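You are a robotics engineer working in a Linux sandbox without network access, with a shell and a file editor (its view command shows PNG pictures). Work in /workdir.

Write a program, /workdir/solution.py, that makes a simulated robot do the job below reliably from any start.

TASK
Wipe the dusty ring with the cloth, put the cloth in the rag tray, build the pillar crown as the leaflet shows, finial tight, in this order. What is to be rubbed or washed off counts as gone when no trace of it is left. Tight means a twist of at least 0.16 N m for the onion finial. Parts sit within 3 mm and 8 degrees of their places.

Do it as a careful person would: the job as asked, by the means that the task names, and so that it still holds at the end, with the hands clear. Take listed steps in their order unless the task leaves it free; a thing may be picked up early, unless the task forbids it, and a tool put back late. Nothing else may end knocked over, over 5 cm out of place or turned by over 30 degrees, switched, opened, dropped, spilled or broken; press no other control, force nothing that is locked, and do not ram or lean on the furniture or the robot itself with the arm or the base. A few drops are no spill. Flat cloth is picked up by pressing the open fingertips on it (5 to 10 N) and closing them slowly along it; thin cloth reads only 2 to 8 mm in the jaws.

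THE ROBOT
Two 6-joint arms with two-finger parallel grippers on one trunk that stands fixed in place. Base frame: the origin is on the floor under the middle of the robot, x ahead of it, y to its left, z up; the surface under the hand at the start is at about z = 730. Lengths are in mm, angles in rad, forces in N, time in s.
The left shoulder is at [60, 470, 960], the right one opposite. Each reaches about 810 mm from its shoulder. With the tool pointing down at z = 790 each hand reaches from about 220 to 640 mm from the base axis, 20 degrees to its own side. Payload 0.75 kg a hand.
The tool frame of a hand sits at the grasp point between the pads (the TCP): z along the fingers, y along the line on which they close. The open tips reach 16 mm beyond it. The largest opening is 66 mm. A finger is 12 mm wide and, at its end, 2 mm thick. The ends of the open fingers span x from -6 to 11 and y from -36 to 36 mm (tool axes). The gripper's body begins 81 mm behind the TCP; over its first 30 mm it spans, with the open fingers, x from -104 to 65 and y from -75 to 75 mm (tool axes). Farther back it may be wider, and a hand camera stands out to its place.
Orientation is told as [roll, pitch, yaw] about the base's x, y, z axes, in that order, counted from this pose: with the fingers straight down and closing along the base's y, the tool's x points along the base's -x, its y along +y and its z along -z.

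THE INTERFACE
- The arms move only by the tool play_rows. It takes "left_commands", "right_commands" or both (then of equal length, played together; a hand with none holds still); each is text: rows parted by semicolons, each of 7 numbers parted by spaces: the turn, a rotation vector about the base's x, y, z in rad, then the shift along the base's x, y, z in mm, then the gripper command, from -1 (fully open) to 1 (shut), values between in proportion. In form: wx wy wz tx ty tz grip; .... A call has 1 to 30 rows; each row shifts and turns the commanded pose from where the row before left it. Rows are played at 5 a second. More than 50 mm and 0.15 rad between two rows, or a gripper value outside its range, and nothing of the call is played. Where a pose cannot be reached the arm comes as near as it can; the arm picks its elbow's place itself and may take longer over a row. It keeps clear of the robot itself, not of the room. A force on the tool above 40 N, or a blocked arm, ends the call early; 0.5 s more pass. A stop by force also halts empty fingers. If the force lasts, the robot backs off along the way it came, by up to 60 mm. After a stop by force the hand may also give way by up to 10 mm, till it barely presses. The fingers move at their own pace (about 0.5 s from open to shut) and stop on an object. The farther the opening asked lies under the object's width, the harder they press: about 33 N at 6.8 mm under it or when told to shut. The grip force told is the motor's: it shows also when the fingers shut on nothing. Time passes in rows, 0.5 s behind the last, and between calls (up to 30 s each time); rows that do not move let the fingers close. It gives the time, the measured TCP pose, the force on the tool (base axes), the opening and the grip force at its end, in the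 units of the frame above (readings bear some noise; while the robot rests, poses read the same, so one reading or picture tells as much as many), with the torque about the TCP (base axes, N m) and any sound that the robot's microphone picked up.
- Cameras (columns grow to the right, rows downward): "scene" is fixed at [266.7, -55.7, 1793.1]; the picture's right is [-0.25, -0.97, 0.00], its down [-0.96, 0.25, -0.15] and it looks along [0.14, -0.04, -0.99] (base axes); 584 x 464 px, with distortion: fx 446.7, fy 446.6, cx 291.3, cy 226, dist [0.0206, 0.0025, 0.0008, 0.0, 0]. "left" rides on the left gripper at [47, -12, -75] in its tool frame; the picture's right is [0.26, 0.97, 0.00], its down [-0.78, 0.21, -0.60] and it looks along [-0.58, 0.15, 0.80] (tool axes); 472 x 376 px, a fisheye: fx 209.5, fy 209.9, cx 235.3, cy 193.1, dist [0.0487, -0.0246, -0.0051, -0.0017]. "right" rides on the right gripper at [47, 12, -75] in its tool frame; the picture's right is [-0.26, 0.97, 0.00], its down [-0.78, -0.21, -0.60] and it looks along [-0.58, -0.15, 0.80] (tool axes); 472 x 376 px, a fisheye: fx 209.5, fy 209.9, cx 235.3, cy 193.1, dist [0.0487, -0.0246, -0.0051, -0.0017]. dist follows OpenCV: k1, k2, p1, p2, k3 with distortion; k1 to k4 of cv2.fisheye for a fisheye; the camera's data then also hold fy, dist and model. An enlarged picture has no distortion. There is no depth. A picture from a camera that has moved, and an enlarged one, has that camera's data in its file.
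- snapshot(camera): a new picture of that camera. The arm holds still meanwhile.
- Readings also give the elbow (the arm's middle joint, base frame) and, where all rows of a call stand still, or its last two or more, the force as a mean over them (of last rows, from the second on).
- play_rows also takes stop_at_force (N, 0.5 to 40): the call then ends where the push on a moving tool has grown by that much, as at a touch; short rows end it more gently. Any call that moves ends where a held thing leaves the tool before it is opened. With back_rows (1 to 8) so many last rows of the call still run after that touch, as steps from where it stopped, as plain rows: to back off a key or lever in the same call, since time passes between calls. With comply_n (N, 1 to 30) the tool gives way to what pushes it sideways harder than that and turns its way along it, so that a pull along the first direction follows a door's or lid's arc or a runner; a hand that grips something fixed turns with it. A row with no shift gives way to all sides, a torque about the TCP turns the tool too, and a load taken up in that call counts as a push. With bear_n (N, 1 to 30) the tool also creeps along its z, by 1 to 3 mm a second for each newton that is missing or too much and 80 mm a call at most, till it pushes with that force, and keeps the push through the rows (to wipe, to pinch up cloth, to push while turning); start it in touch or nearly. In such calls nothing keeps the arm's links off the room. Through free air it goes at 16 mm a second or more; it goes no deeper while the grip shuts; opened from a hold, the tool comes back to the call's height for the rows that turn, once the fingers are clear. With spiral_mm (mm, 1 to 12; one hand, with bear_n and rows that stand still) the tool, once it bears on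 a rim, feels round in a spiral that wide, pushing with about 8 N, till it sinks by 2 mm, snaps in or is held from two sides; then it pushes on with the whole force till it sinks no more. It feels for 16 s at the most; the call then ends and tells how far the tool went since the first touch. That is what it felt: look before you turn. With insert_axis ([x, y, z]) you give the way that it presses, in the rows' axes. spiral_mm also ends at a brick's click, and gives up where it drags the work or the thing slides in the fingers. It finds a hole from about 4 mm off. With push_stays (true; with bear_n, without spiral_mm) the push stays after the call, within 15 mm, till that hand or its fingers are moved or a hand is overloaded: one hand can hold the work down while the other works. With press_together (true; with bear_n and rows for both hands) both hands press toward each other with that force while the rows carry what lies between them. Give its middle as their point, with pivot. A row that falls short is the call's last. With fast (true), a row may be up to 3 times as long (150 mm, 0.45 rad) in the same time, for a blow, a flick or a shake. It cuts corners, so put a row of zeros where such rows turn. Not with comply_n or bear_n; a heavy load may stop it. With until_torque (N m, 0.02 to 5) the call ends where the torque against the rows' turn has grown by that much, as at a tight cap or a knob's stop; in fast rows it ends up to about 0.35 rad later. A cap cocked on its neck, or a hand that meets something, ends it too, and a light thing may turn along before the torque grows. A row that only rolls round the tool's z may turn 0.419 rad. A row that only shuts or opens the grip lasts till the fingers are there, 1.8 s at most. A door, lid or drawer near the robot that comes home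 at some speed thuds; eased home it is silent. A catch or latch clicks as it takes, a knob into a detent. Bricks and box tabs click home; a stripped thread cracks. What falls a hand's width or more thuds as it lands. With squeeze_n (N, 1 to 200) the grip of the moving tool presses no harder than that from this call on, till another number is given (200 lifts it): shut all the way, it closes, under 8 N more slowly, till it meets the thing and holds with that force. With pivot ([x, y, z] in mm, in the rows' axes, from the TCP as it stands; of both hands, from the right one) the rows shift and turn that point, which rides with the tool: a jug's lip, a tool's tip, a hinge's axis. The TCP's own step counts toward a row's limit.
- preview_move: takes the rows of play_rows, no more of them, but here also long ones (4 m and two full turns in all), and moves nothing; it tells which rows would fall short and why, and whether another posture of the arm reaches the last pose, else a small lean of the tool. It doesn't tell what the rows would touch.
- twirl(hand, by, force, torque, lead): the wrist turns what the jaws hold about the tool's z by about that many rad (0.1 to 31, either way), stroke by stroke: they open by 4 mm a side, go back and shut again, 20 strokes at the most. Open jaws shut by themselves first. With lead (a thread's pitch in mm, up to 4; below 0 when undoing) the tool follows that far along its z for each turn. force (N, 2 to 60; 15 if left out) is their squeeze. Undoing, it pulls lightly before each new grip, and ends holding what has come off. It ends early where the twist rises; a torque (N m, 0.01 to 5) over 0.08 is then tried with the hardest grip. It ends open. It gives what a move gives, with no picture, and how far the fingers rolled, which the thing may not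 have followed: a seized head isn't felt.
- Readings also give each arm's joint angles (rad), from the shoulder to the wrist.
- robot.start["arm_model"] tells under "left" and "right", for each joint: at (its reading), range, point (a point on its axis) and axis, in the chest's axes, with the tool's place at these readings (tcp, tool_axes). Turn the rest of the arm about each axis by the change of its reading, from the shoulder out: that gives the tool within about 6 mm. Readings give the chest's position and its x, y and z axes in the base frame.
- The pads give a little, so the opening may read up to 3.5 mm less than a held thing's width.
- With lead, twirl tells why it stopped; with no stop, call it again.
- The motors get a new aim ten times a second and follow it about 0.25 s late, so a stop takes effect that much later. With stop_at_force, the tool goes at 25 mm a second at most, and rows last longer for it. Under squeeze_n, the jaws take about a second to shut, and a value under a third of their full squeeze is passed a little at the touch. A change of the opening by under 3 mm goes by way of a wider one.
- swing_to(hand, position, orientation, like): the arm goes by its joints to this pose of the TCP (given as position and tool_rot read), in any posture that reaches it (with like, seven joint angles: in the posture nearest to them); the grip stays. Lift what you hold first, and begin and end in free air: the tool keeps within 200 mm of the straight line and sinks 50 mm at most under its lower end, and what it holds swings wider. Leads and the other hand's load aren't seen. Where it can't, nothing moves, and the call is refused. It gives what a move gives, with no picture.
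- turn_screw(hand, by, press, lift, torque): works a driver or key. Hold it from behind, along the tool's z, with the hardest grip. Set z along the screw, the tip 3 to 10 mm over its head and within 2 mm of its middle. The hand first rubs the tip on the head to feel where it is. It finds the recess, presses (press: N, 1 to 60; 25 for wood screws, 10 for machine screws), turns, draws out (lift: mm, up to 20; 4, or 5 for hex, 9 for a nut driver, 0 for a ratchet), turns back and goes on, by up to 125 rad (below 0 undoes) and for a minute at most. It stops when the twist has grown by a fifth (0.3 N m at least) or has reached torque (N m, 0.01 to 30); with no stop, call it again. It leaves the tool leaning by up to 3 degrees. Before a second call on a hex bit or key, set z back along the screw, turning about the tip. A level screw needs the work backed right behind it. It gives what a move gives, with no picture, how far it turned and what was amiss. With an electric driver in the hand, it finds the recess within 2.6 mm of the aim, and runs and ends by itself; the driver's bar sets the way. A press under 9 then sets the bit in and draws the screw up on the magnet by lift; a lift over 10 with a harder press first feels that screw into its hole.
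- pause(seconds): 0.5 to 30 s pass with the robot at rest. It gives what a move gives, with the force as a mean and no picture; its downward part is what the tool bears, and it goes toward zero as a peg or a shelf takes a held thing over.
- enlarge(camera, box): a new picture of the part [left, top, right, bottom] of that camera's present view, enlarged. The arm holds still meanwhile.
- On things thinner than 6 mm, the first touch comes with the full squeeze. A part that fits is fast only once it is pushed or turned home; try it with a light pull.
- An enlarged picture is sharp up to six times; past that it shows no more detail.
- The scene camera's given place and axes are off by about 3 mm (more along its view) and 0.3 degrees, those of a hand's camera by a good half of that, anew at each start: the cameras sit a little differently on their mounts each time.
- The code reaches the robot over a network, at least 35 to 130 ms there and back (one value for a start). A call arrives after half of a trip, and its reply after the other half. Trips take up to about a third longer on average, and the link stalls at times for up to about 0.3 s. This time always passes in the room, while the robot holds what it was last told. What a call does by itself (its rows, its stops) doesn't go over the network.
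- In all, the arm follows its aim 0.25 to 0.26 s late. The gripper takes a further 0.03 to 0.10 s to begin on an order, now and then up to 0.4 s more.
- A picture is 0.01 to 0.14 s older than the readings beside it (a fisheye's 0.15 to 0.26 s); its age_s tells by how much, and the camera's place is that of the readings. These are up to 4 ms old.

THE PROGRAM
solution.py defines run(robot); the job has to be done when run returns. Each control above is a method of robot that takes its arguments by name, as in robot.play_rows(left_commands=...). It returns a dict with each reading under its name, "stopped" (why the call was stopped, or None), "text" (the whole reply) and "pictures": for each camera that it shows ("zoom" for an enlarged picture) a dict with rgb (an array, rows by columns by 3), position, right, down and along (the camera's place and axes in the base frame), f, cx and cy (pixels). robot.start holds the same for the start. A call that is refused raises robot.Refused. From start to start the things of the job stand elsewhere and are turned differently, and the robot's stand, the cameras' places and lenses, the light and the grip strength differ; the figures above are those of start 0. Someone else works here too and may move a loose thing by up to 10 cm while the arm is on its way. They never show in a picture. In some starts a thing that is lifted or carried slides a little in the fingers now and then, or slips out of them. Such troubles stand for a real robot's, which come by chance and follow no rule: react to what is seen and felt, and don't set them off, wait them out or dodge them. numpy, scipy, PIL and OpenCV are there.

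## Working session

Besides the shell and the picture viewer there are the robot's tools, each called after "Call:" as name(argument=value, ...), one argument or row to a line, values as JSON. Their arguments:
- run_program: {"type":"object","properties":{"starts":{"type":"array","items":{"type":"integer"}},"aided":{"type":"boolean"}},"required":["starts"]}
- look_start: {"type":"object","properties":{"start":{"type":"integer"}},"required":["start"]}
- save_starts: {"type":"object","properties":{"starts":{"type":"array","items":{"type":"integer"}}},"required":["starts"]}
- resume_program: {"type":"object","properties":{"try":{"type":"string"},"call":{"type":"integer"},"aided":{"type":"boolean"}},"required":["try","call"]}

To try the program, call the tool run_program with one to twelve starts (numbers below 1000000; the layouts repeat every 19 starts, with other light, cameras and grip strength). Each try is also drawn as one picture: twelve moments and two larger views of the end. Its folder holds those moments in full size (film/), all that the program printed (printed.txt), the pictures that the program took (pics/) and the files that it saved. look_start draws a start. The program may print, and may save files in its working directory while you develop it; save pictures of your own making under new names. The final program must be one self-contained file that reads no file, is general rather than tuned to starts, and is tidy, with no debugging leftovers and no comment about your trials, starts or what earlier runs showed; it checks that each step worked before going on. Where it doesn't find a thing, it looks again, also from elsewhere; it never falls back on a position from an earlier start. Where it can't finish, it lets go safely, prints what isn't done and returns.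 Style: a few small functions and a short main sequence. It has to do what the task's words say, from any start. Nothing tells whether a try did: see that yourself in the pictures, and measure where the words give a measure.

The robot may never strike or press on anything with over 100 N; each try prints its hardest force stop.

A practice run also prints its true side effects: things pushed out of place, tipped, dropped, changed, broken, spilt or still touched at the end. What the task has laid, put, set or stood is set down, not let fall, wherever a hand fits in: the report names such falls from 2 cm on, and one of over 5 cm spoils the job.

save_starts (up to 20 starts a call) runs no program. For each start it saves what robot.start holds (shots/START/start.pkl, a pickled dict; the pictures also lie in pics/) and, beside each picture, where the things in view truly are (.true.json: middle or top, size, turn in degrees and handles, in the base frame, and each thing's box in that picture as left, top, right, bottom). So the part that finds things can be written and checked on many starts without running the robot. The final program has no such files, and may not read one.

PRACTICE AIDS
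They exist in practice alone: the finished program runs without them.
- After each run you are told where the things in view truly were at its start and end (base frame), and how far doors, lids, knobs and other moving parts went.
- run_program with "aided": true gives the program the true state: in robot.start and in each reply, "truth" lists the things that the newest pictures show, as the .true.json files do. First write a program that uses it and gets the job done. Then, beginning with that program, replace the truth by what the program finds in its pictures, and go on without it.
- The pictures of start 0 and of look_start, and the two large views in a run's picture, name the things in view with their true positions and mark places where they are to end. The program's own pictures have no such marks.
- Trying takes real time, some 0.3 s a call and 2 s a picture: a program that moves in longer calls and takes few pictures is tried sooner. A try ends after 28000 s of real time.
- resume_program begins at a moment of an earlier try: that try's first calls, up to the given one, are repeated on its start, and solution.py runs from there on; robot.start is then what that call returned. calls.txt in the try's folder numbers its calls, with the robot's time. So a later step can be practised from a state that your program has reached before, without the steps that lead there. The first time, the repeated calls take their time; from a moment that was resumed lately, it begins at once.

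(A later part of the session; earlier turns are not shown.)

```bash
cd /workdir && cat src/a_base.py src/b_arm.py
```

```text
"""Wipe the dusty ring, lay the cloth in the tray and build the pillar crown.

The left hand builds. The right hand wipes and passes on what the left cannot reach.
Lengths are in mm; poses are (position, rotation matrix) in the base frame.
"""
from collections import namedtuple
from copy import copy

import cv2
import numpy as np
from scipy.ndimage import map_coordinates
from scipy.optimize import linear_sum_assignment
from scipy.spatial.transform import Rotation

EX, EY, UP = np.eye(3)
TABLE, BOARD = 730.0, 742.0
COLLAR, PILLAR_TOP, STUD_TOP = 12, 137, 149  # heights over the board
BOARD_SIZE, TRAY_SIZE, PLATE_SIZE = (560, 400), (160, 160), (120, 120)


class Trouble(Exception):
    """A step did not work."""


# ---------------------------------------------------------------- geometry

def turn(vector):
    return cv2.Rodrigues(np.array(vector, float))[0]


def turn_of(matrix):
    return Rotation.from_matrix(matrix).as_rotvec()


def norm(v):
    return np.linalg.norm(v, axis=-1)


def unit(v):
    return v / (norm(v)[..., None] + 1e-12)


def level(p, z=0.0):
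    return np.multiply(p, [1, 1, 0]) + UP * z


def heading(degrees):
    return np.array([np.cos(np.radians(degrees)), np.sin(np.radians(degrees)), 0])


def angle(a, b):
    return np.degrees(np.arccos(np.clip(unit(a) @ unit(b), -1, 1)))


def align(a, b):
    """The shortest rotation that takes direction a to direction b."""
    return turn(unit(np.cross(a, b)) * np.radians(angle(a, b)))


def tool(azimuth, tilt, roll=0):
    """Fingers leaning by tilt toward azimuth (degrees); at roll 0 the camera is below them."""
    a, t, r = np.radians([azimuth, tilt, roll])
    return turn(UP * a) @ turn(-EY * t) @ np.diag([-1.0, 1, -1]) @ turn(UP * r)


def compose(a, b):
    return a[0] + a[1] @ b[0], a[1] @ b[1]


def place_points(pose, points):
    return pose[0] + points @ pose[1].T


def invert(a):
    return -a[0] @ a[1], a[1].T


def upright(place, z=BOARD):
    return level(place, z), np.eye(3)


def above(pose, height):
    return pose[0] + UP * height, pose[1]


def corners(centre, size, yaw):
    signs = np.array([[1, 1, 0], [-1, 1, 0], [-1, -1, 0], [1, -1, 0]])
    return centre + (signs * [size[0] / 2, size[1] / 2, 0]) @ turn(UP * yaw).T


# ---------------------------------------------------------------- arms

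UPPER_ARM, FOREARM, HAND, ELBOW_BEND = 305.9, 300.0, 199.7, 0.1974
FLANGE = np.array([[0, 0, 1.0], [0, 1, 0], [-1, 0, 0]])
COMPLIANCE = np.array([5, 6.4, 3, 9, 11, 45]) / 1000  # rad per N m
WIDE_OPEN = 66.0
PINCH = np.array([3.5, 0, 10])  # the point between the pads, in tool axes, where a part is held
FINGER = np.array([(-1.3, 16), (8.6, 16), (21, -38), (30, -50), (22, -73), (-22, -73), (-28, -53)])


def cuboid(*spans):
    """Points at most 25 mm apart that fill a box."""
    return np.stack(np.meshgrid(*[np.linspace(a, b, int((b - a) / 25) + 2) for a, b in spans]), -1).reshape(-1, 3)


PALM = [cuboid((-37, 32), (-77, 77), (-113, -73)), cuboid((-118, -66), (-25, 25), (-142, -93)),
        cuboid((42, 66), (-25, 25), (-97, -73)), cuboid((-42, 30), (-30, 30), (-235, -113))]


def fingers(opening):
    """Points on the edges of both fingers, in tool axes."""
    x, z = np.linspace(FINGER, np.roll(FINGER, -1, 0), 6, endpoint=False).reshape(-1, 2).T
    half = np.r_[np.c_[x, opening / 2 + 0.13 * (16 - z), z], np.c_[x, opening / 2 + 2 + 0.39 * (16 - z), z]]
    return [half, half * [1, -1, 1]]


def shoulder_load(q):
    return 5.7 * np.sin(q[1] + ELBOW_BEND) + 3.9 * np.sin(q[1] + q[2])


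def friction(q, way):
    """The efforts that the joints need to move, each in its way."""
    load = shoulder_load(q)
    return way * [0.3, 0.35 + 0.42 * abs(load), 1.8, 0.08, 0.37, 0.03] - [0, 0.5 + 0.06 * load, 0.2, 0, 0, 0]


class Arm:
    """One arm: kinematics, calibration, and motion that allows for droop and friction."""

    def __init__(self, robot, side):
        self.robot, self.side = robot, side
        self.sign = 1 if side == 'left' else -1
        self.shoulder = np.array([60.0, 470.0 * self.sign, 960.0])
        self.errors = np.zeros(16)  # joint offsets, shoulder shift, camera shift, camera turn, hand length
        self.opening = WIDE_OPEN
        self.read(robot.start)
        self.lens = robot.start['pictures'][side]
        p, R = self.forward(self.q)
        self.mount = R.T @ (self.lens['position'] - p), R.T @ axes_of(self.lens)

    def read(self, reply):
        """Note the joint angles, the opening, and the torque that each motor exerts beyond the arm's weight."""
        q = np.delete(reply[self.side + '_joint angles'], 2)
        p, R = self.forward(q)
        nearby = [self.forward(q + d) for d in np.eye(6) / 1000]
        shifts = np.array([p1 - p for p1, _ in nearby[:3]])
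        self.q = q + np.linalg.solve(shifts.T, reply[self.side + '_position'] - p) @ np.eye(3, 6) / 1000
        self.width = reply[self.side + '_width']
        force = reply.get(self.side + '_mean force', reply[self.side + '_wrist_force'])
        self.effort = -np.r_[[(p1 - p - (R1 - R)[:, 2] * HAND) @ force for p1, R1 in nearby[:3]],
                             [1000 * turn_of(R1 @ R.T) @ reply[self.side + '_ft_torque'] for _, R1 in nearby[3:]]]
        return reply

    def forward(self, q):
        m = -self.sign
        waist = turn(UP * m * q[0])
        elbow = self.shoulder + waist @ turn(EY * (q[1] + ELBOW_BEND)) @ UP * UPPER_ARM
        fore = waist @ turn(EY * (q[1] + q[2] - np.pi / 2))
        hand = fore @ turn(EX * m * q[3]) @ turn(EY * q[4]) @ turn(EX * m * q[5])
        return elbow + fore[:, 0] * FOREARM + hand[:, 0] * HAND, hand @ FLANGE

    def pose(self, q=None, errors=None):
        """Where the tool truly is when the joints read q."""
        e = self.errors if errors is None else errors
        p, R = self.forward((self.q if q is None else q) + e[:6])
        return p + e[6:9] + R[:, 2] * e[15], R

    def camera(self, q=None, errors=None):
        e = self.errors if errors is None else errors
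        p, R = self.pose(q, e)
        return p + R @ (self.mount[0] + e[9:12]), R @ turn(e[12:15]) @ self.mount[1]

    def solve(self, p, R):
        """Joint readings that bring the tool to a pose, or None out of reach."""
        d = p - self.errors[6:9] - R[:, 2] * (HAND + self.errors[15]) - self.shoulder
        span, m = norm(d), -self.sign
        if not 150 < span < UPPER_ARM + FOREARM - 2:
            return None
        azimuth, rise = np.arctan2(d[1], d[0]), np.arcsin(d[2] / span)
        a = np.arccos((UPPER_ARM ** 2 + span ** 2 - FOREARM ** 2) / (2 * UPPER_ARM * span))
        b = np.arccos((FOREARM ** 2 + span ** 2 - UPPER_ARM ** 2) / (2 * FOREARM * span))
        lift = np.pi / 2 - rise - a - ELBOW_BEND
        M = (turn(UP * azimuth) @ turn(EY * (b - rise))).T @ R @ FLANGE.T
        wrist = m * np.arctan2(M[1, 0], -M[2, 0]), np.arccos(np.clip(M[0, 0], -1, 1)), m * np.arctan2(M[0, 1], M[0, 2])
        return np.array([m * azimuth, lift, b - rise + np.pi / 2 - lift, *wrist]) - self.errors[:6]

    def reach(self, p, R):
        q = self.solve(p, R)
        if q is None:
            raise Trouble('the %s hand cannot reach %s' % (self.side, np.round(p)))
        return q

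    def command(self, q, effort):
        """The commanded pose under which the soft joints stand at q and exert that effort."""
        return self.forward(q + COMPLIANCE * effort - np.eye(6)[1] * 0.0025 * shoulder_load(q))

    def rows(self, path, slack=False):
        """Command rows that take the joints through path; with slack, those that stay put stop pushing."""
        rows, last, effort = [], self.q, friction(self.q, np.zeros(6)) if slack else self.effort
        p0, R0 = self.command(last, self.effort)
        for q in path:
            moving = np.abs(q - last) > 4e-4
            last, effort = np.where(moving, q, last), np.where(moving, friction(q, np.sign(q - last)), effort)
            p1, R1 = self.command(q, effort)
            step = np.r_[turn_of(R1 @ R0.T), p1 - p0]
            parts = int(max(norm(step[:3]) / 0.148, norm(step[3:]) / 49)) + 1
            rows += [step / parts] * parts
            p0, R0 = p1, R1
        return rows

    def send(self, rows, **options):
        text = ';'.join(' '.join('%.5f' % v for v in row) for row in rows)
        return self.read(self.robot.play_rows(**{self.side + '_commands': text}, **options))

    def play(self, rows, openings=None, **options):
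        """Play any number of rows; returns why they were stopped, if they were."""
        openings = [self.opening] * len(rows) if openings is None else openings
        rows, self.opening = np.c_[rows, 1 - 2 * np.array(openings) / WIDE_OPEN], openings[-1]
        for first in range(0, len(rows), 30):
            stopped = self.send(rows[first:first + 30], **options)['stopped']
            if stopped:
                self.send([rows[-1] * np.eye(7)[6]] * 2)
                return stopped

    def follow(self, path):
        """Go along a joint path and come to rest."""
        stopped = self.play(self.rows(path + path[-1:] * 3))
        if stopped:
            raise Trouble(stopped)

    def joint_path(self, start, goal, step=1):
        fine = [self.forward(q) for q in np.linspace(start, goal, 7)]
        steps = [max(norm(b[0] - a[0]) / 40, norm(turn_of(b[1] @ a[1].T)) / 0.13) for a, b in zip(fine, fine[1:])]
        count = int(max(6 * max(steps), np.abs(goal - start).max() / 0.17) / step) + 1
        return list(np.linspace(start, goal, count + 1)[1:])

    def line(self, start, goal, step):
        """Joint path along a straight line between two poses."""
        shift, spin = goal[0] - start[0], turn_of(goal[1] @ start[1].T)
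        count = int(max(norm(shift) / step, norm(spin) * 250 / step)) + 1
        return [self.reach(start[0] + shift * t, turn(spin * t) @ start[1]) for t in np.linspace(0, 1, count + 1)[1:]]

    def swing(self, goal):
        self.follow(self.joint_path(self.q, goal))

    def move(self, p, R=None, step=20):
        self.follow(self.line(self.pose(), (p, self.pose()[1] if R is None else R), step))

    def shift(self, by, step=12):
        self.move(self.pose()[0] + by, step=step)

    def rest(self, count, **options):
        return self.play([np.zeros(6)] * count, **options)

    def relax(self):
        self.play(self.rows([self.q] * 3, slack=True))

    def grip(self, opening, **options):
        self.opening = opening
        self.rest(2, **options)

    def grips(self):
        return self.width > 20

    def press(self, force, count=9, **options):
        """Creep down until the tool bears with that force."""
        return self.rest(count, bear_n=force, insert_axis=[0, 0, -1], **options)

    def look(self):
        return View(self.robot.snapshot(camera=self.side)['pictures'][self.side], self.camera(), self.side)

    def body(self, q, hand):
        """Points on the hand, given in tool axes, and under the forearm."""
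        p, R = self.pose(q)
        elbow = self.shoulder + turn(-UP * self.sign * q[0]) @ turn(EY * (q[1] + ELBOW_BEND)) @ UP * UPPER_ARM
        forearm = np.linspace(p - R[:, 2] * HAND, elbow, 11)[:6, None] + grid(22, 44, EX, EY) - UP * 35
        return np.vstack([place_points((p, R), hand), forearm.reshape(-1, 3)])
```

```bash
cd /workdir && cat src/c_view.py src/d_solid.py
```

```text
# ---------------------------------------------------------------- pictures

def axes_of(picture):
    return np.array([picture['right'], picture['down'], picture['along']]).T


def sample(image, u):
    """Image values at pixel positions u[..., 2]."""
    flat = u.reshape(-1, 2).T[::-1]
    layers = image.reshape(*image.shape[:2], -1).transpose(2, 0, 1)
    return np.stack([map_coordinates(a, flat, order=1, mode='nearest') for a in layers], -1).reshape(*u.shape[:-1], -1)


def grain_of(image):
    """The direction of the local edge as (cos, sin) of twice its normal's angle, shrunk where it is faint."""
    gx, gy = (cv2.Sobel(image, cv2.CV_32F, *d, scale=1 / 8) for d in ((1, 0), (0, 1)))
    parts = np.stack([(gx * gx - gy * gy).sum(2), (2 * gx * gy).sum(2), (gx * gx + gy * gy).sum(2)], -1)
    parts = cv2.GaussianBlur(parts, (0, 0), 0.7)
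    return parts[..., :2] / (parts[..., 2:] + 0.03)


class View:
    """A picture with the pose and the lens of its camera."""

    def __init__(self, picture, pose=None, camera='scene'):
        self.camera, self.covers = camera, []
        self.rgb = np.asarray(picture['rgb'], np.float32)
        self.eye, self.axes = pose or (np.array(picture['position']), axes_of(picture))
        self.focal = np.array([picture['f'], picture.get('fy') or picture['f']])
        self.middle = np.array([picture['cx'], picture['cy']])
        self.fisheye = picture.get('model') == 'fisheye'
        self.k = np.zeros(4) if picture.get('dist') is None else picture['dist']
        self.size = np.array(self.rgb.shape[1::-1])
        self.smooth = cv2.GaussianBlur(self.rgb, (0, 0), 0.8)
        self.green = (self.smooth[..., 1] - self.smooth[..., 0]) / (self.smooth.sum(2) + 40)
        self.grain = grain_of(np.sqrt(self.smooth + 4))
        self.clear = np.zeros(self.rgb.shape[:2], np.uint8)
        self.clear[3:-3, 3:-3] = 1
        if self.fisheye:
            rows, columns = np.indices(self.clear.shape)
            self.clear[np.hypot(columns - self.middle[0], rows - self.middle[1]) > 1.07 * self.focal[0]] = 0

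    def project(self, points, pose=None):
        eye, axes = pose or (self.eye, self.axes)
        d = (points - eye) @ axes
        off, k = norm(d[..., :2]) + 1e-9, self.k
        if self.fisheye:
            t = np.minimum(np.arctan2(off, d[..., 2]), 1.35)
            radius = t * (1 + t ** 2 * (k[0] + t ** 2 * (k[1] + t ** 2 * (k[2] + t ** 2 * k[3]))))
        else:
            t = off / np.maximum(d[..., 2], 1)
            radius = t * (1 + t ** 2 * (k[0] + t ** 2 * k[1]))
        return d[..., :2] * (radius / off)[..., None] * self.focal + self.middle

    def shows(self, u):
        at = np.clip(np.rint(u), 0, self.size - 1).astype(int)
        return self.clear[at[..., 1], at[..., 0]] > 0

    def hide(self, points, margin=0):
        """Leave out what a convex body through these points covers."""
        hull = cv2.convexHull(np.rint(np.clip(self.project(points), -9999, 9999)).astype(np.int32))
        cv2.fillConvexPoly(self.clear, hull, 0)
        cv2.polylines(self.clear, [hull], True, 0, 2 * margin + 1)
        self.covers.append(points)

    def enlarge(self, robot, points):
        """A new, closer view that takes in these points."""
        u = self.project(points)
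        box = np.r_[np.clip(u.min(0) - 4, 0, self.size - 30), np.clip(u.max(0) + 4, 29, self.size - 1)]
        picture = robot.enlarge(camera=self.camera, box=[int(v) for v in box])['pictures']['zoom']
        view = View(picture, (self.eye, self.axes), self.camera)
        for cover in self.covers:
            view.hide(cover, 3)
        return view

    def exposure(self):
        """How bright the board looks."""
        green = self.smooth[self.green > 0.015]
        return np.median(green.sum(-1)) if len(green) > 100 else 300.0

    def board_edges(self, lines):
        """Strength of the step from wood to green along search lines."""
        colour, green = sample(self.smooth, lines), sample(self.green, lines)[..., 0]
        tint = colour[..., 1] - colour[..., 0]
        woody = (green < -0.015) & (colour[..., 2] > 0.42 * colour[..., 0])
        near = np.ones((1, 9), np.uint8)
        both = cv2.dilate(np.uint8(woody), near) & cv2.dilate(np.uint8(green > 0.015), near)
        return np.maximum(tint[:, 2:] - tint[:, :-2], 0) * both[:, 1:-1] / 6

    def any_edges(self, lines):
        """Strength of any change of colour along search lines."""
        colour = np.sqrt(sample(self.smooth, lines) + 4)
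        return norm(colour[:, 2:] - colour[:, :-2]) / 0.5


def match(views, outline, pixels, spread, reaches, edges=View.any_edges):
    """Fit parameters, expected at zero within spread, so that model curves lie on the pictures' edges.

    outline(x, view) gives points and tangents; pixels(x, view, points) projects them.
    Returns the parameters and the share of the visible points that lie on an edge.
    """
    spread = np.array(spread, float)
    x = np.zeros(len(spread))
    for reach in reaches:
        found = [nearest_edges(view, *outline(x, view), pixels, x, spread, reach, edges) for view in views]
        J, gap, weight = (np.concatenate(part) for part in zip(*found))
        step = np.zeros(len(x))
        for scale in (reach / 1.5, reach / 3, reach / 5, reach / 5):
            w = weight / (1 + ((gap - J @ step) / max(scale, 0.4)) ** 2) / max(scale, 1) ** 2
            step = np.linalg.solve(J.T * w @ J + np.eye(len(x)), J.T * w @ gap - x / spread)
        x = x + step * spread
    return x, weight @ (np.abs(gap - J @ step) < 1) / (len(gap) + 10)


def nearest_edges(view, points, tangents, pixels, x, spread, reach, edges):
    """For each visible point: how it moves with x, the way to the best edge across it, and a weight."""
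    u = pixels(x, view, points)
    seen = view.shows(u)
    points, tangents, u = points[seen], tangents[seen], u[seen]
    if not len(u):
        return np.zeros((0, len(x))), np.zeros(0), np.zeros(0)
    across = unit(pixels(x, view, points + 0.1 * tangents) - u)[:, ::-1] * [1, -1]
    offsets = np.arange(-reach - 1, reach + 1.1, 0.5)
    lines = u[:, None] + offsets[:, None] * across[:, None]
    offsets, strength = offsets[1:-1], edges(view, lines) * view.shows(lines[:, 1:-1])
    before, here, after = strength[:, :-2], strength[:, 1:-1], strength[:, 2:]
    peaks = np.sqrt(here) * (here >= before) * (here > after) * np.exp(-0.7 * (offsets[1:-1] / reach) ** 2)
    best = np.arange(len(u)), peaks.argmax(1)
    fine = (after - before)[best] / (4 * (2 * here - before - after)[best] + 1e-6)
    J = [((pixels(x + d, view, points) - u) * across).sum(1) * 100 for d in np.diag(spread) / 100]
    return np.array(J).T, offsets[1:-1][best[1]] + np.clip(fine, -0.3, 0.3), np.minimum(here[best], 1) * (peaks[best] > 0)


def polygon(points, count):
    """Points and tangents along the sides of a closed polygon."""
    sides = np.roll(points, -1, 0) - points
    along = points[:, None] + np.linspace(0.04, 0.96, count)[:, None] * sides[:, None]
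    return along.reshape(-1, 3), np.repeat(unit(sides), count, 0)


# ---------------------------------------------------------------- turned parts

Sighting = namedtuple('Sighting', 'score quality pose solid')


class Solid:
    """A turned body: its half section as counter-clockwise (radius, height) corners, and the height to pinch it at.

    A corner shows as a rim where the cosine between its two faces is under crease.
    """

    def __init__(self, section, pinch, crease):
        self.section, self.pinch, self.crease = np.array(section, float), pinch, crease
        self.radius, self.height = self.section.max(0)
        self.inside = np.zeros((int(self.height * 5) + 12, int(self.radius * 5) + 12), np.uint8)
        cv2.fillPoly(self.inside, [np.rint(self.section * 5 + [0, 5]).astype(np.int32)], 1)
        self.hull = np.array([heading(a) * self.radius + UP * z for a in range(0, 360, 30) for z in (0, self.height)])
        self.bore = min(z for r, z in section if r < 14)  # the height at which its hole begins

    def upside_down(self):
        return Solid((self.section * [1, -1] + [0, self.height])[::-1], self.height - 4, self.crease)

    def profile(self):
        """The corners of the outer side, from the bottom up."""
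        heights = self.section[:, 1]
        first, last = (np.argmax(self.section[:, 0] * (heights == z)) for z in (0, self.height))
        return np.roll(self.section, -first, 0)[:(last - first) % len(heights) + 1]

    def outline(self, eye):
        """Points and tangents of the rims and the silhouette seen from eye, in the body's own axes."""
        start, side = self.section, np.roll(self.section, -1, 0) - self.section
        normal = unit(side)[:, ::-1] * [1, -1]
        # A face at the angle a from the eye's side looks toward the eye where swing * cos(a) + bias > 0.
        swing = normal[:, 0] * norm(eye[:2])
        bias = normal[:, 1] * eye[2] - (normal * start).sum(1)
        curves = []
        for i, (r, z) in enumerate(start):
            a = np.linspace(-np.pi, np.pi, int(r * 2.2), endpoint=False)
            if normal[i] @ normal[i - 1] > self.crease:
                a = a[(swing[i] * np.cos(a) + bias[i]) * (swing[i - 1] * np.cos(a) + bias[i - 1]) < 0]
            curves += [(r, z, b, 0, 0, 1, *unit(normal[i] + normal[i - 1])) for b in a]
            if abs(bias[i]) < abs(swing[i]) and r + side[i, 0] / 2 > 1:
                a, count = np.arccos(-bias[i] / swing[i]), int(norm(side[i]) / 2.5 + 0.7)
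                curves += [(*(start[i] + side[i] * (k + 0.5) / count), b, *unit(side[i]), 0, *normal[i])
                           for k in range(count) for b in (a, -a)]
        r, z, a, dr, dz, da, nr, nz = np.array(curves).T
        c, s = np.cos(a + np.arctan2(eye[1], eye[0])), np.sin(a + np.arctan2(eye[1], eye[0]))
        points, tangents = np.c_[r * c, r * s, z], np.c_[dr * c - da * s, dr * s + da * c, dz]
        clear = points + 0.4 * np.c_[nr * c, nr * s, nz]
        rays = clear[:, None] + np.arange(0.6, 65, 0.6)[:, None] * unit(eye - points)[:, None]
        cell = np.clip(np.rint(np.stack([rays[..., 2] + 1, norm(rays[..., :2])], -1) * 5), 0, np.array(self.inside.shape) - 1)
        seen = ~self.inside[cell[..., 0].astype(int), cell[..., 1].astype(int)].any(1)
        return points[seen], tangents[seen]


def arc(radius, height, first, last, count):
    a = np.radians(np.linspace(first, last, count))
    return list(np.round(np.c_[radius * np.cos(a), height + radius * np.sin(a)], 1))


def stepped_ring(a, b, c, sheet=0.7):
    outer = [(a, 0), (a, 12.1), (b, 12.1), (b, 18.2), (c, 18.2), (c, 24), (13.1, 24)]
    return Solid([(a - sheet, 0), *outer, (13.1, 24 - sheet), *np.subtract(outer[-2:0:-1], sheet)], 10, 0.5)


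def mirrored(half, height, pinch, crease):
    """A ring with a chamfered bore whose upper half mirrors the lower one."""
    half = [(13.05, 0.8), (13.85, 0), *half]
    return Solid(half + [(r, height - z) for r, z in half[::-1] if z < height / 2], pinch, crease)


WIDE_RING, NARROW_RING = stepped_ring(30.05, 25.6, 21.5), stepped_ring(24.9, 22.5, 19.8)
WIDE_CUP, NARROW_CUP = WIDE_RING.upside_down(), NARROW_RING.upside_down()
BAND = mirrored([(17.4, 0), (18.15, 1), (18.35, 2.7), (18.15, 4.3), (17.4, 5.3), (18.15, 6.3), (18.35, 8)], 16, 10, 0.8)
GLOBE = mirrored([*arc(27.45, 22, -53.3, -12.4, 6), (26.3, 18.6), (28.25, 22)], 44, 22, 0.92)
FINIAL = Solid([(0, 0), (26.6, 0), (26.6, 3.1), (13.9, 3.1), (13.9, 12.8), *arc(21.2, 31.6, -54, 46, 9),
                (9, 51), (5.6, 55), (3.7, 59.5), (2, 66), (0, 67)], 31, 0.8)
LYING_TILTS = {BAND: 90, GLOBE: 76, FINIAL: 102}  # degrees from upright, when on their sides


def evidence(view, points, tangents, shifts):
    """For each shift of the curves: their length on the picture's edges, less a toll on the rest, and their length in sight."""
    u = view.project(points)
    t = unit(view.project(points + 0.1 * tangents) - u)
    rays = unit(points - view.eye) * norm(points.mean(0) - view.eye)
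    weight = 1 / np.exp(-(norm(rays[:, None] - rays) / 2.8) ** 2).sum(1)
    at = view.project(points + shifts[:, None])
    seen = view.shows(at)
    at = np.clip(np.rint(at), 0, view.size - 1).astype(int)
    grain = view.grain[at[..., 1], at[..., 0]]
    agree = grain[..., 0] * (t[:, 1] ** 2 - t[:, 0] ** 2) - grain[..., 1] * 2 * t[:, 0] * t[:, 1]
    return ((agree - 0.3) * seen) @ weight, seen @ weight


def grid(reach, step, *directions):
    ticks = np.arange(-reach, reach + 0.01, step)
    return np.stack(np.meshgrid(*[ticks] * len(directions)), -1).reshape(-1, len(directions)) @ np.array(directions)


def posed_outline(solid, pose, eye):
    p, R = pose
    points, tangents = solid.outline((eye - p) @ R)
    return p + points @ R.T, tangents @ R.T


def refine(view, solid, pose, spread, frame, reaches=(4, 3, 2, 2)):
    """Fit a solid's pose; spread holds the expected shifts and turns along the axes of frame."""
    def moved(x):
        return pose[0] + frame @ x[:3], turn(frame @ x[3:]) @ pose[1]

    def outline(x, view):
        p, R = moved(x)
        return solid.outline((view.eye - p) @ R)

    def pixels(x, view, points):
        p, R = moved(x)
        return view.project(p + points @ R.T)

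    pose = moved(match([view], outline, pixels, spread, reaches)[0])
    score, length = evidence(view, *posed_outline(solid, pose, view.eye), np.zeros((1, 3)))
    return Sighting(score[0], score[0] / (length[0] + 5), pose, solid)


def locate(view, solid, guesses, shifts, spread, frame=np.eye(3), tries=3):
    """Search round the guessed poses, refine the best places and return the best Sighting."""
    found = []
    for p, R in guesses:
        scores = evidence(view, *posed_outline(solid, (p, R), view.eye), shifts)[0]
        for _ in range(tries):
            best = shifts[scores.argmax()]
            found.append((scores.max(), (p + best, R)))
            scores[norm(shifts - best) < 3] = -np.inf
    found.sort(key=lambda f: -f[0])
    return max((refine(view, solid, pose, spread, frame) for _, pose in found[:tries]), key=lambda f: f.score)
```

```bash
cd /workdir && cat src/e_survey.py
```

```text
# ---------------------------------------------------------------- the bench and what is on it

PARK = np.array([-0.7, -0.3, 2.0, 0, 1.4, 0])
LOOKOUTS = np.array([[0.15, -0.4, 2.28, 0.86, 0.74, 1.74], [0.59, -0.22, 2.06, 0.0, 1.13, 0.24],
                     [0.23, 0.42, 1.43, 0.91, 1.7, -0.19], [0.69, 0.36, 1.26, 0.0, 1.49, -2.1],
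                     [1.3, 0.38, 1.42, -1.09, 1.3, -1.07]])
CELL = 2.5
MAP = np.stack(np.meshgrid(np.arange(120, 800, CELL), np.arange(-700, 700, CELL), [0.0], indexing='ij'), -1)[:, :, 0]
Block = namedtuple('Block', 'centre size yaw radius top')


def gap_to(block, points):
    """Level distance of points from a rounded block, negative inside."""
    d = np.abs(((points - block.centre) @ turn(UP * block.yaw))[..., :2]) - np.array(block.size) / 2
    return norm(np.maximum(d, 0)) + np.minimum(d.max(-1), 0) - block.radius


def box_corners(block, bottom):
    flat = corners(level(block.centre), np.add(block.size, 2 * block.radius), block.yaw)
    return np.vstack([flat + UP * bottom, flat + UP * block.top])


class Part:
    """A piece of the crown. Its pose is in the base frame, or in the tool frame of its holder."""

    def __init__(self, name, *shapes, tilts=(45, 41, 50)):
        self.name, self.shapes = name, shapes  # the way up that the leaflet shows, then the other
        self.solid = shapes[0]  # the way up that it is
        self.tilts = tilts  # the leans of the fingers against its axis with which it can be fitted
        self.pose = self.holder = None
        self.fitted = self.lost = False

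    def held_well(self):
        return min(self.tilts) - 5 < angle(self.pose[1][:, 2], -UP) < max(self.tilts) + 7

    def block(self):
        p, R = self.pose
        lean = norm(R[:2, 2])
        top = max(p[2], p[2] + R[2, 2] * self.solid.height) + lean * self.solid.radius
        return Block(p + R[:, 2] * self.solid.height / 2, (0, 0), 0, self.solid.radius + lean * self.solid.height / 2, top)


class Bench:
    """The robot's arms and all that it knows of the table."""

    def __init__(self, robot):
        self.robot = robot
        self.left, self.right = self.arms = Arm(robot, 'left'), Arm(robot, 'right')
        self.rings = [Part('dusty ring', WIDE_RING, WIDE_CUP), Part('first band', BAND), Part('globe', GLOBE),
                      Part('second band', BAND), Part('bright ring', NARROW_CUP, NARROW_RING)]
        self.rings[-1].solid = NARROW_RING
        self.finial = Part('finial', FINIAL, tilts=(0,))
        self.parts = self.rings + [self.finial]
        self.board = self.tray = self.plate = self.cloth = self.cloth_holder = self.cloth_home = self.scene_pose = None
        self.wiped = self.stowed = False

    def loose(self):
        return [part for part in self.parts if part.pose and not part.holder]

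    def missing(self):
        return [part for part in self.parts if not part.pose and not part.fitted]

    def load(self, arm):
        """Points round what a hand holds, in its tool axes."""
        cloth = [cuboid((-85, 85), (-35, 35), (0, 70))] * (self.cloth_holder is arm)
        return cloth + [place_points(part.pose, part.solid.hull) for part in self.parts if part.holder is arm]

    def stack_height(self):
        return COLLAR + sum(part.solid.height for part in self.rings if part.fitted)

    def column(self):
        """The pillar, and what sits on it."""
        blocks, top = [Block(self.plate.centre, (0, 0), 0, 12.5, BOARD + STUD_TOP)], BOARD + COLLAR
        for part in self.parts:
            if part.fitted:
                top += part.solid.height
                blocks.append(blocks[0]._replace(radius=part.solid.radius, top=top))
        return blocks

    def stack(self, bare=False):
        """The pillar with the rings on it, or only its bare length, as one solid whose heights count from the board."""
        section, z = [], COLLAR
        for part in self.rings:
            if part.fitted:
                section += [(r, z + h) for r, h in part.solid.profile()]
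                z += part.solid.height
        z = min(z, PILLAR_TOP - 2.5)
        section = [] if bare else [(r, h) for r, h in section if h <= z or r > 20]
        section += [(12.5, z), (12.5, PILLAR_TOP - 2.1), (10.4, PILLAR_TOP), (3.9, PILLAR_TOP), (3.9, STUD_TOP - 1.5), (2.9, STUD_TOP)]
        return Solid([(0, section[0][1]), *section, (0, STUD_TOP)], 0, 0.8)

    def surface(self, place):
        return BOARD if gap_to(self.board, place) < 30 else TABLE

    def move_plate(self, place):
        self.plate = self.plate._replace(centre=level(place))

    def zoom(self, views, place, radius):
        place = level(place, BOARD + 15)
        view = min(views, key=lambda v: norm(level(v.eye - place)) + 1000 * (not v.shows(v.project(place))))
        return view.enlarge(self.robot, place + grid(radius - 5, radius - 5, EX, EY))


def overhead(views, z):
    """The map of the table in the colours of the nearest view that shows each place at height z; black if none does."""
    colours, nearest = np.zeros(MAP.shape), np.full(MAP.shape[:2], np.inf)
    for view in views:
        u, distance = view.project(MAP + UP * z), norm(MAP - level(view.eye))
        better = view.shows(u) & (distance < nearest)
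        colours[better], nearest[better] = sample(view.smooth, u[better]) * 300 / view.exposure(), distance[better]
    return colours


def tint(colours, a, b):
    return (colours[..., a] - colours[..., b]) / (colours.sum(-1) + 40)


def disc(diameter):
    return cv2.getStructuringElement(cv2.MORPH_ELLIPSE, (int(diameter / CELL) | 1,) * 2)


def best_cover(votes, size, yaws, top):
    """The mean vote under the best placed rectangle of that size on the map, and the rectangle."""
    around, found = grid(norm(size) // (2 * CELL) * CELL, CELL, EY, EX), []
    for yaw in np.radians(yaws):
        inside = np.float32(gap_to(Block(np.zeros(3), size, yaw, 0, top), around) < 0).reshape(int(len(around) ** 0.5), -1)
        cover = cv2.filter2D(np.float32(votes), -1, inside / inside.sum(), borderType=cv2.BORDER_CONSTANT)
        cover = cv2.GaussianBlur(cover, (0, 0), 2)
        found.append((cover.max(), Block(MAP.reshape(-1, 3)[cover.argmax()], size, yaw, 0, top)))
    return max(found, key=lambda f: f[0])


def find_board(bench, scene):
    """Fit the board's outline; its known size also corrects the scene camera's pose."""
    colours = overhead([scene], BOARD)
    rough = best_cover(1.0 * (tint(colours, 1, 0) > 0.015) - (tint(colours, 0, 1) > 0.04), BOARD_SIZE, range(70, 111, 2), BOARD)[1]

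    def camera(x):
        return scene.eye + x[3:6], turn(x[6:]) @ scene.axes

    def pixels(x, view, points):
        return view.project(level(rough.centre + x[:3], BOARD) + points @ turn(UP * (rough.yaw + x[2])).T, camera(x))

    x, share = match([scene], lambda x, view: polygon(corners(np.zeros(3), BOARD_SIZE, 0), 60), pixels,
                     [20, 20, 0.05, 1, 1, 4, 0.003, 0.003, 0.001], [12, 8, 4, 2, 2], View.board_edges)
    if share > 0.25:
        bench.board = Block(level(rough.centre + x[:3]), BOARD_SIZE, rough.yaw + x[2], 0, BOARD)
        bench.scene_pose = camera(x)


def pale_cells(bench, colours):
    """The cells of the map, short of the leaflet, that are as pale as the cloth."""
    outside = gap_to(bench.board, MAP)
    near = (outside < 350) & (np.abs(MAP[..., 0] - bench.board.centre[0]) < BOARD_SIZE[1] / 2 + 20)
    wood = np.median(colours[near & (outside > 0) & (outside < 200) & (tint(colours, 0, 2) > 0.08)], 0)
    pale = np.uint8(near & (colours[..., 2] > 1.3 * wood[2]) & (colours[..., 0] > 0.9 * wood[0]))
    return cv2.morphologyEx(cv2.morphologyEx(pale, cv2.MORPH_CLOSE, disc(25)), cv2.MORPH_OPEN, disc(30))


def find_tray(bench, views):
    colours = overhead(views, BOARD + 20)
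    yellow, green = tint(colours, 1, 2) > 0.14, tint(colours, 1, 0) > 0.015
    share, tray = best_cover(np.maximum(yellow, 0.5 * pale_cells(bench, colours)) - green, TRAY_SIZE, range(0, 90, 2), BOARD + 25)
    return tray if share > 0.55 else None


def find_cloth(bench, views):
    labels = cv2.connectedComponents(pale_cells(bench, overhead(views, BOARD + 10)))[1]
    patch = MAP[labels == 1 + np.bincount(labels.ravel(), minlength=2)[1:].argmax()]
    if len(patch) * CELL ** 2 < 5500:
        return None
    _, size, degrees = cv2.minAreaRect(np.float32(patch[:, :2]))
    return Block(patch.mean(0), size, np.radians(degrees), 0, bench.surface(patch.mean(0)) + 35)


def find_plate(bench, views):
    colours = overhead(views, BOARD + 10)
    grey = (tint(colours, 1, 0) < 0.015) & (tint(colours, 0, 2) < 0.11) & (colours.sum(-1) > 0) & (gap_to(bench.board, MAP) < 0)
    rough = best_cover(grey, PLATE_SIZE, range(0, 90, 10), BOARD + 10)[1].centre
    view, shifts = bench.zoom(views, rough, 115), grid(30, 1.5, EX, EY)

    def rim(yaw):
        return polygon(corners(level(rough, BOARD + 9), np.subtract(PLATE_SIZE, 2), yaw), 16)

    pillar = posed_outline(bench.stack(), upright(rough), view.eye)
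    yaws = np.radians(np.arange(0, 90, 2))
    scores = np.array([evidence(view, *rim(yaw), shifts)[0] for yaw in yaws]) + evidence(view, *pillar, shifts)[0]
    yaw, shift = np.unravel_index(scores.argmax(), scores.shape)
    return Block(rough + shifts[shift], PLATE_SIZE, yaws[yaw], 0, BOARD + 10) if scores.max() > 12 else None


def odd_spots(bench, views, count):
    """Places on and beside the board that have neither its colour nor the table's."""
    colours = overhead(views, BOARD + 15)
    outside, warmth = gap_to(bench.board, MAP), tint(colours, 0, 2)
    near = (colours.sum(-1) > 0) & (outside < 130) & (np.abs(MAP[..., 0] - bench.board.centre[0]) < BOARD_SIZE[1] / 2 - 4)
    wooden = np.abs(warmth - np.median(warmth[near & (outside > 20)])) < 0.06
    odd, spots = near & (tint(colours, 1, 0) < 0.015) & ~(wooden & (outside > -12)), []
    while len(spots) < count:
        cover = cv2.GaussianBlur(cv2.filter2D(np.float32(odd), -1, np.float32(disc(42)) / disc(42).sum()), (0, 0), 3)
        if cover.max() < 0.16:
            break
        spots.append(MAP.reshape(-1, 3)[cover.argmax()])
        odd &= norm(MAP - spots[-1]) > 46
    return spots


def rest_poses(bench, solid, place):
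    """The ways in which a part may stand near a place: on the board, on the table, or tilted over the edge."""
    outside = gap_to(bench.board, place)
    poses = [(level(place, z), np.eye(3)) for z, fits in ((BOARD, outside < 15), (TABLE, outside > 5)) if fits]
    if -15 < outside < 45:
        outward = unit(np.array([gap_to(bench.board, place + d) - outside for d in np.eye(3)]))
        poses += [(level(place, TABLE + solid.radius * np.sin(a)), turn(np.cross(UP, outward) * a)) for a in (0.28, 0.42)]
    return poses


def lying_poses(bench, solid, place):
    """The ways in which a part may lie on its side at a place."""
    if solid not in LYING_TILTS:
        return []
    tilt = np.radians(LYING_TILTS[solid])
    z = bench.surface(place) + (solid.section @ [np.sin(tilt), -np.cos(tilt)]).max()
    turns = [turn(UP * yaw) @ turn(EY * tilt) for yaw in np.radians(range(0, 360, 15))]
    return [(level(place - R[:, 2] * solid.height / 2, z), R) for R in turns]


def fit_part(bench, view, part, spot):
    """The best Sighting of a part at a spot; one that was lost may be any way up."""
    found = []
    for solid in part.shapes if part.lost else [part.solid]:
        guesses = rest_poses(bench, solid, spot) + lying_poses(bench, solid, spot) * part.lost
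        lean = 0.1 if part.lost else 0.03
        found.append(locate(view, solid, guesses, grid(24, 1.2, EX, EY), [2, 2, 1, lean, lean, lean], tries=2))
    return max(found, key=lambda f: f.score)


def finish_of(view, pose):
    """What the part at a pose seems to be covered with: brass, dust or bare steel."""
    rim = np.array([heading(a) * 16 + UP * 18 for a in range(0, 360, 15)])
    colours = sample(view.smooth, view.project(place_points(pose, rim)))
    if np.median(tint(colours, 0, 2)) > 0.17:
        return 'brass'
    return 'dust' if np.median(colours.sum(1)) > 1.35 * view.exposure() else 'steel'


def find_parts(bench, views, parts):
    """Tell parts apart by fitting each one's shape at each odd spot."""
    finishes = {BAND: 'brass', WIDE_RING: 'steel' if bench.wiped else 'dust'}
    sightings, merits = [], []
    for spot in odd_spots(bench, views, len(parts) + 3) if parts else ():
        view = bench.zoom(views, spot, 85)
        fits = [fit_part(bench, view, part, spot) for part in parts]
        finish = finish_of(view, max(fits, key=lambda fit: fit.quality).pose)
        sightings.append(fits)
        merits.append([fit.quality - 0.12 * (finish != finishes.get(fit.solid, 'steel')) for fit in fits])
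    if merits:
        for i, j in zip(*linear_sum_assignment(np.maximum(merits, 0.2), maximize=True)):
            if merits[i][j] > 0.25:
                (p, R), parts[j].solid = sightings[i][j][2:]
                parts[j].pose = upright(p, BOARD if p[2] > TABLE + 6 else TABLE) if R[2, 2] > 0.99 else (p, R)


def calibrate(bench, arm):
    """Find the arm's joint offsets and its camera's seat from pictures of the board."""
    readings = {}
    for q in [*LOOKOUTS, overview(arm)]:
        arm.swing(q)
        readings[arm.look()] = arm.q
    arm.swing(PARK)
    rim = polygon(box_corners(bench.board, BOARD)[:4], 40)
    spread = np.r_[[0.04] * 6, [6.0] * 3, [1.0] * 3, [0.003] * 3, 3.0]
    arm.errors, share = match(list(readings), lambda x, view: rim,
                              lambda x, view, points: view.project(points, arm.camera(readings[view], x)),
                              spread, [40, 30, 20, 10, 5, 3, 2], View.board_edges)
    if share < 0.3:
        raise Trouble('the %s camera does not make out the board' % arm.side)


def overview(arm, x=380, y=170):
    """A posture from which the hand's camera sees its side of the table."""
    return arm.solve(np.array([x, y * arm.sign, 1080]), tool(0, 0))


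def past_hand(bench, arm):
    """The hand camera's view without the fingers and what they hold."""
    view = arm.look()
    for points in fingers(arm.width) + bench.load(arm):
        view.hide(place_points(arm.pose(), points), 2)
    return view


def viewpoints(bench):
    """Views of the whole table, from one place after another."""
    for spot in ((380, 170), None, (440, 330), (320, 130)):
        for arm in bench.arms:
            arm.opening = 0
            arm.swing(overview(arm, *spot) if spot else PARK)
        if spot:
            yield [past_hand(bench, arm) for arm in bench.arms]
        else:
            yield [View(bench.robot.snapshot(camera='scene')['pictures']['scene'], bench.scene_pose)]


def mask(views, *blocks):
    for view in views:
        for block in filter(None, blocks):
            view.hide(box_corners(block._replace(radius=block.radius + 4), BOARD))


def survey(bench):
    """Find everything on the table anew; a part that stays out of sight is left without a pose."""
    tray = cloth = plate = None
    for part in bench.missing():
        part.lost = bench.plate is not None
    for part in bench.loose():
        part.pose = None
    for views in viewpoints(bench):
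        tray, cloth = tray or find_tray(bench, views), cloth or find_cloth(bench, views)
        mask(views, tray, cloth)
        plate = plate or find_plate(bench, views)
        if tray and plate and (cloth or bench.cloth_holder or bench.stowed):
            bench.tray, bench.cloth, bench.plate = tray, cloth, plate
            mask(views, plate, *bench.column(), *(part.block() for part in bench.loose()))
            find_parts(bench, views, bench.missing())
            if not bench.missing():
                return
    if not (plate and bench.plate is plate):
        raise Trouble('the tray, the cloth or the pillar is not in sight')
```

```bash
cd /workdir && cat src/f_plan.py src/g_handle.py
```

```text
# ---------------------------------------------------------------- finding room for the hands

Stance = namedtuple('Stance', 'cost arm hold rotation')
ANY_TILTS = (5, 20, 35, 50)


def cost_of(plan):
    return plan[0]


def obstacles(bench, skip=(), pillar=True):
    behind = bench.board.centre + EX * (BOARD_SIZE[1] / 2 + 200)
    leaflet = [Block(behind + EX * back, (400, 2000), 0, 0, top) for back, top in ((25, 800), (45, 900), (75, 1000))]
    trunk = Block(np.zeros(3), (400, 1400), 0, 0, 845)
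    parts = [part.block() for part in bench.loose() if part not in skip]
    built = [bench.plate, *bench.column()] * pillar
    return [block for block in (trunk, *leaflet, bench.tray, bench.cloth, *built, *parts) if block]


def clearance(blocks, points):
    return min(np.maximum(gap_to(block, points), points[:, 2] - block.top).min() for block in blocks)


def strain(q):
    """How near a posture is to the arm's limits; infinite beyond them."""
    if q is None:
        return np.inf
    span = (UPPER_ARM + FOREARM) * np.cos((q[2] - ELBOW_BEND) / 2)
    if span > 580 or q[2] > 2.9 or not 0.33 < q[4] < 2.1 or abs(q[3]) > 2.5 or abs(q[5]) > 2.9:
        return np.inf
    return (max(span - 510, 0) / 25) ** 2 + (max(0.65 - q[4], 0) / 0.2) ** 2 + (q[3] / 1.1) ** 2 + (q[5] / 2) ** 2


def ideal_hold(pinch, tilt):
    """The pose, in the tool's axes, of a part pinched at that height by fingers that lean by tilt against its axis."""
    R = tool(0, tilt).T
    return (PINCH if tilt else UP * 4) - R[:, 2] * pinch, R


def opening_for(part):
    return min(2 * part.solid.radius + 18, WIDE_OPEN)


def aim(stance, pose):
    """The tool's pose, turned about as in a stance, with which the held part has that pose."""
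    R = align(stance.rotation @ stance.hold[1][:, 2], pose[1][:, 2]) @ stance.rotation
    return pose[0] - R @ stance.hold[0], R


def best_stance(bench, arm, pose, holds, opening, blocks, shift=UP * 50, yaws=range(0, 360, 10), back=0):
    """The easiest way for a hand to be at a part that has this pose, to go on by shift, and to draw back."""
    best, hand = Stance(np.inf, arm, None, None), np.vstack(fingers(opening) + PALM)
    for rank, hold in enumerate(holds):
        for yaw in np.radians(yaws):
            p, R = compose((pose[0], pose[1] @ turn(UP * yaw)), invert(hold))
            q = arm.solve(p, R)
            cost = 0.3 * rank + max(strain(q), strain(arm.solve(p + shift, R)))
            if cost < best.cost:
                points = arm.body(q, hand)
                room = clearance(blocks, np.vstack([points, points + shift / 2, points + shift - level(R[:, 2]) * back]))
                if room > 5 and clearance([bench.board], points) > 0 and points[:, 2].min() > TABLE:
                    best = min(best, Stance(cost + (max(20 - room, 0) / 6) ** 2, arm, hold, R), key=cost_of)
    return best


def grasp_for(bench, arm, part, tilts, pose=None):
    holds = [ideal_hold(part.solid.pinch, tilt) for tilt in tilts]
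    return best_stance(bench, arm, pose or part.pose, holds, opening_for(part), obstacles(bench, [part]))


def easiest_grasp(bench, part):
    return min(grasp_for(bench, arm, part, ANY_TILTS).cost for arm in bench.arms)


def travel(bench, arm, goal):
    """Take an arm to a posture, arching over whatever stands between."""
    blocks = obstacles(bench) + [bench.board._replace(radius=300)]
    hand = np.vstack(fingers(max(arm.opening, arm.width)) + PALM + bench.load(arm))

    def room(path):
        return np.array([clearance(blocks, arm.body(q, hand)) for q in path])

    def shortfall(path):
        gone = np.cumsum(norm(np.diff([arm.pose(q)[0] for q in [arm.q, *path]], axis=0)))
        ends = room([arm.q, goal]) - 2
        needed = np.minimum(25, np.minimum(ends[0] + 0.2 * gone, ends[1] + 0.2 * (gone[-1] - gone)))
        return max(0, (needed - room(path)).max())

    def route(lift, step=1):
        stops = [arm.q, *(raised(arm, q, lift) for q in (arm.q, goal)), goal]
        return [q for a, b in zip(stops, stops[1:]) if norm(a - b) > 1e-3 for q in arm.joint_path(a, b, step)] or [goal]

    arm.follow(route(min((0, 840, 880, 920, 960, 1000, 1050), key=lambda lift: shortfall(route(lift, 0.4)))))


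def raised(arm, q, height):
    """A posture with the tool above its place at q, at least at that height, drawn in where the arm is too short."""
    p, R = arm.pose(q)
    if p[2] >= height:
        return q
    inward = unit(level(arm.shoulder - p))
    postures = [arm.solve(level(p, height) + inward * d, R) for d in (0, 15, 30, 50, -30)]
    return next((found for found in postures if strain(found) < max(strain(q) + 1, 6)), q - np.eye(6)[1] * (height - p[2]) / 500)


def take_turn(bench, arm):
    """Clear the way for one arm by parking the other."""
    for other in bench.arms:
        if other is not arm and np.abs(other.q - PARK).max() > 0.1:
            travel(bench, other, PARK)

# ---------------------------------------------------------------- picking and placing

def sharpen(robot, view, solid, guesses, spread, frame=np.eye(3), focus=None):
    """Refine the guessed poses in an enlarged picture and return the best."""
    view = view.enlarge(robot, place_points(guesses[0], solid.hull if focus is None else focus))
    return max((refine(view, solid, pose, spread, frame, (10, 7, 5, 3, 3)) for pose in guesses), key=lambda f: f.score).pose


def sight(view, name, solid, pose, reach, lean=0.01):
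    """The exact pose of something that is expected within reach of a pose."""
    guesses = [above(pose, dz) for dz in (0, -3, 3)[:1 + 2 * (reach > 5)]]
    found = locate(view, solid, guesses, grid(reach, 0.7, EX, EY), [2, 2, 2, lean, lean, lean])
    if found.quality < 0.1:
        raise Trouble('the %s is not where it was' % name)
    return found.pose


def swung(part, pose, axis, most, step):
    """A pose and its neighbours, turned by up to so many degrees about the line on which the part is pinched."""
    p, R = pose
    pinch = p + R[:, 2] * part.solid.pinch
    swings = [turn(axis * np.radians(a)) for a in sorted(np.arange(-most, most + 1, step), key=abs)]
    return [(pinch + S @ (p - pinch), S @ R) for S in swings]


def check_hold(part, view):
    """See how a part now sits between the fingers; tells whether it could be made out."""
    arm = part.holder
    if not arm.grips():
        raise Trouble('the %s has slipped out of the fingers' % part.name)
    pose, axes = compose(arm.pose(), part.pose), arm.pose()[1]
    for reach, swing in ((5, 10), (14, 60)):
        shifts = (grid(reach, 1, axes[:, 0], axes[:, 2]) + grid(1, 1, axes[:, 1])[:, None]).reshape(-1, 3)
        found = locate(view, part.solid, swung(part, pose, axes[:, 1], swing, 5), shifts, [2, 1, 2, 0.02, 0.1, 0.02], axes)
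        if found.quality > 0.2:
            break
    if found.quality > 0.1:
        pose = sharpen(arm.robot, view, part.solid, swung(part, found.pose, axes[:, 1], 9, 3), [1, 1, 1, 0.015, 0.04, 0.015], axes)
        part.pose = compose(invert(arm.pose()), pose)
    return found.quality > 0.1


def close_on(part, arm, pose):
    """Shut the fingers on a part at a pose, which centres it between them."""
    p, R = compose(invert(arm.pose()), pose)
    arm.grip(0)
    if not arm.grips():
        raise Trouble('the fingers did not close on the %s' % part.name)
    part.pose, part.holder = (p - EY * (p + R[:, 2] * part.solid.pinch), R), arm


def pick(bench, part, stance):
    """Look at a part from above, go down round it, close the fingers and lift it."""
    arm, rise = stance.arm, part.solid.height + 22
    take_turn(bench, arm)
    arm.opening = opening_for(part)
    travel(bench, arm, arm.reach(*aim(stance, above(part.pose, rise))))
    lean = 0.01 if part.pose[1][2, 2] > 0.99 else 0.06
    for reach, height in ((16, rise - 12), (4, 0)):
        view = arm.look()
        part.pose = sight(view, part.name, part.solid, part.pose, reach, lean)
        if not height:
            part.pose = sharpen(bench.robot, view, part.solid, [part.pose], [2, 2, 2, lean, lean, lean])
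        arm.move(*aim(stance, above(part.pose, height)), step=7)
    close_on(part, arm, part.pose)
    arm.shift(UP * 30)
    check_hold(part, arm.look())


def let_go(part, pose, rise):
    arm = part.holder
    arm.grip(opening_for(part))
    part.pose, part.holder = pose, None
    arm.shift(UP * rise)


def low_hold(part):
    """The part's hold, swung back so far that the palm will stay off the board, which then rights the part."""
    return min(swung(part, part.pose, EY, 60, 3), key=lambda hold: max(angle(hold[1][:, 2], -UP), 51))


def set_down(bench, part, place):
    arm, pose = part.holder, upright(place)
    stance = best_stance(bench, arm, pose, [low_hold(part)], opening_for(part), obstacles(bench))
    if stance.hold is None:
        raise Trouble('no room to set the %s down' % part.name)
    take_turn(bench, arm)
    travel(bench, arm, arm.reach(*aim(stance, above(pose, 30))))
    check_hold(part, arm.look())
    stance = stance._replace(hold=low_hold(part))
    sag = part.solid.radius * norm(np.cross(stance.hold[1][:, 2], part.pose[1][:, 2]))
    arm.move(*aim(stance, above(pose, 5 + sag)), step=6)
    arm.press(3 + sag / 3)
    let_go(part, pose, part.solid.height + 25)


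def free_places(bench, part, avoid=()):
    """Places on the board with room for a part."""
    places = bench.board.centre + grid(280, 25, EX, EY)
    room = np.min([gap_to(block, places) for block in [*obstacles(bench, [part]), *avoid]], 0) - part.solid.radius
    return places[(room > 20) & (gap_to(bench.board, places) < -part.solid.radius - 12)]


def best_place(bench, part, grasps, avoid=()):
    """The best of some grasps, and where to set the part down with it for the left hand to pick it up."""
    places = [(grasp_for(bench, bench.left, part, part.tilts[:1], upright(place)).cost, place)
              for place in free_places(bench, part, avoid)]
    best = np.inf, None, None
    for later, place in sorted(places, key=cost_of):
        for grasp in grasps:
            if later + grasp.cost < best[0]:
                drop = best_stance(bench, grasp.arm, upright(place), [grasp.hold], opening_for(part), obstacles(bench, [part]))
                best = min(best, (later + grasp.cost + drop.cost, grasp, place), key=cost_of)
    if best[1] is None:
        raise Trouble('no way to bring the %s to the left hand' % part.name)
    return best[1:]


def put_aside(bench, part):
    """Set a held part down where the left hand can pick it up."""
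    set_down(bench, part, best_place(bench, part, [Stance(0, part.holder, low_hold(part), None)])[1])


def relay(bench, part, avoid=()):
    """Carry a part to where the left hand can pick it up."""
    grasps = [grasp_for(bench, arm, part, [tilt]) for arm in bench.arms for tilt in ANY_TILTS]
    grasp, place = best_place(bench, part, grasps, avoid)
    pick(bench, part, grasp)
    set_down(bench, part, place)


def fetch(bench, part):
    """Get a part well into the left hand, by way of another place if need be."""
    if part.holder and part.held_well():
        return
    if part.holder:
        put_aside(bench, part)
    if not part.pose:
        raise Trouble('the %s is not in sight' % part.name)
    if grasp_for(bench, bench.left, part, part.tilts).cost > 9:
        relay(bench, part)
    stance = grasp_for(bench, bench.left, part, part.tilts)
    if stance.hold is None:
        raise Trouble('no room to grasp the %s' % part.name)
    pick(bench, part, stance)


def facing(bench, pose, distance, tilt=0):
    """The right hand's pose on the axis of a presented ring, with its fingers across those of the left."""
    axis = pose[1][:, 2]
    across = unit(np.cross(axis, bench.left.pose()[1][:, 1]))
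    R = np.array([np.cross(across, axis), across, axis]).T @ turn(-EY * np.radians(tilt))
    return pose[0] - axis * distance - R @ PINCH, R


def present(bench, ring, tilt=0):
    """Hold a ring up in the left hand, underside toward the right hand; returns its pose as the right hand sees it."""
    left, right = bench.arms
    fetch(bench, ring)
    postures = [left.reach(np.array([390.0, 0, z]), tool(-100, 90, 150)) for z in (930, 980, 1040)]
    travel(bench, left, max(postures, key=lambda q: min(clearance(obstacles(bench), left.body(q, np.vstack(PALM))), 25)))
    p, R = pose = compose(left.pose(), ring.pose)
    right.opening = WIDE_OPEN
    travel(bench, right, right.reach(*facing(bench, pose, 90, tilt)))
    right.move(*facing(bench, pose, 40, tilt))
    found = locate(right.look(), ring.solid, [(p + R[:, 2] * d, R) for d in (0, -4, 4, -8, 8)],
                   grid(16, 0.8, *R.T[:2]), [3, 3, 3, 0.03, 0.03, 0.03])
    if found.quality < 0.12:
        raise Trouble('the right hand does not see the %s' % ring.name)
    return found.pose


def flip(bench, ring):
    """If a ring stands the wrong way up, turn it over by passing it to the right hand, which sets it down."""
    left, right = bench.arms
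    if ring.solid is ring.shapes[0]:
        return
    pose = present(bench, ring, 30)
    right.move(*facing(bench, pose, -5, 30), step=6)
    close_on(ring, right, pose)
    ring.solid, ring.pose = ring.shapes[0], compose(ring.pose, (UP * ring.solid.height, turn(EX * np.pi)))
    left.grip(WIDE_OPEN)
    left.shift(-left.pose()[1][:, 2] * 70)
    check_hold(ring, right.look())
    put_aside(bench, ring)
```

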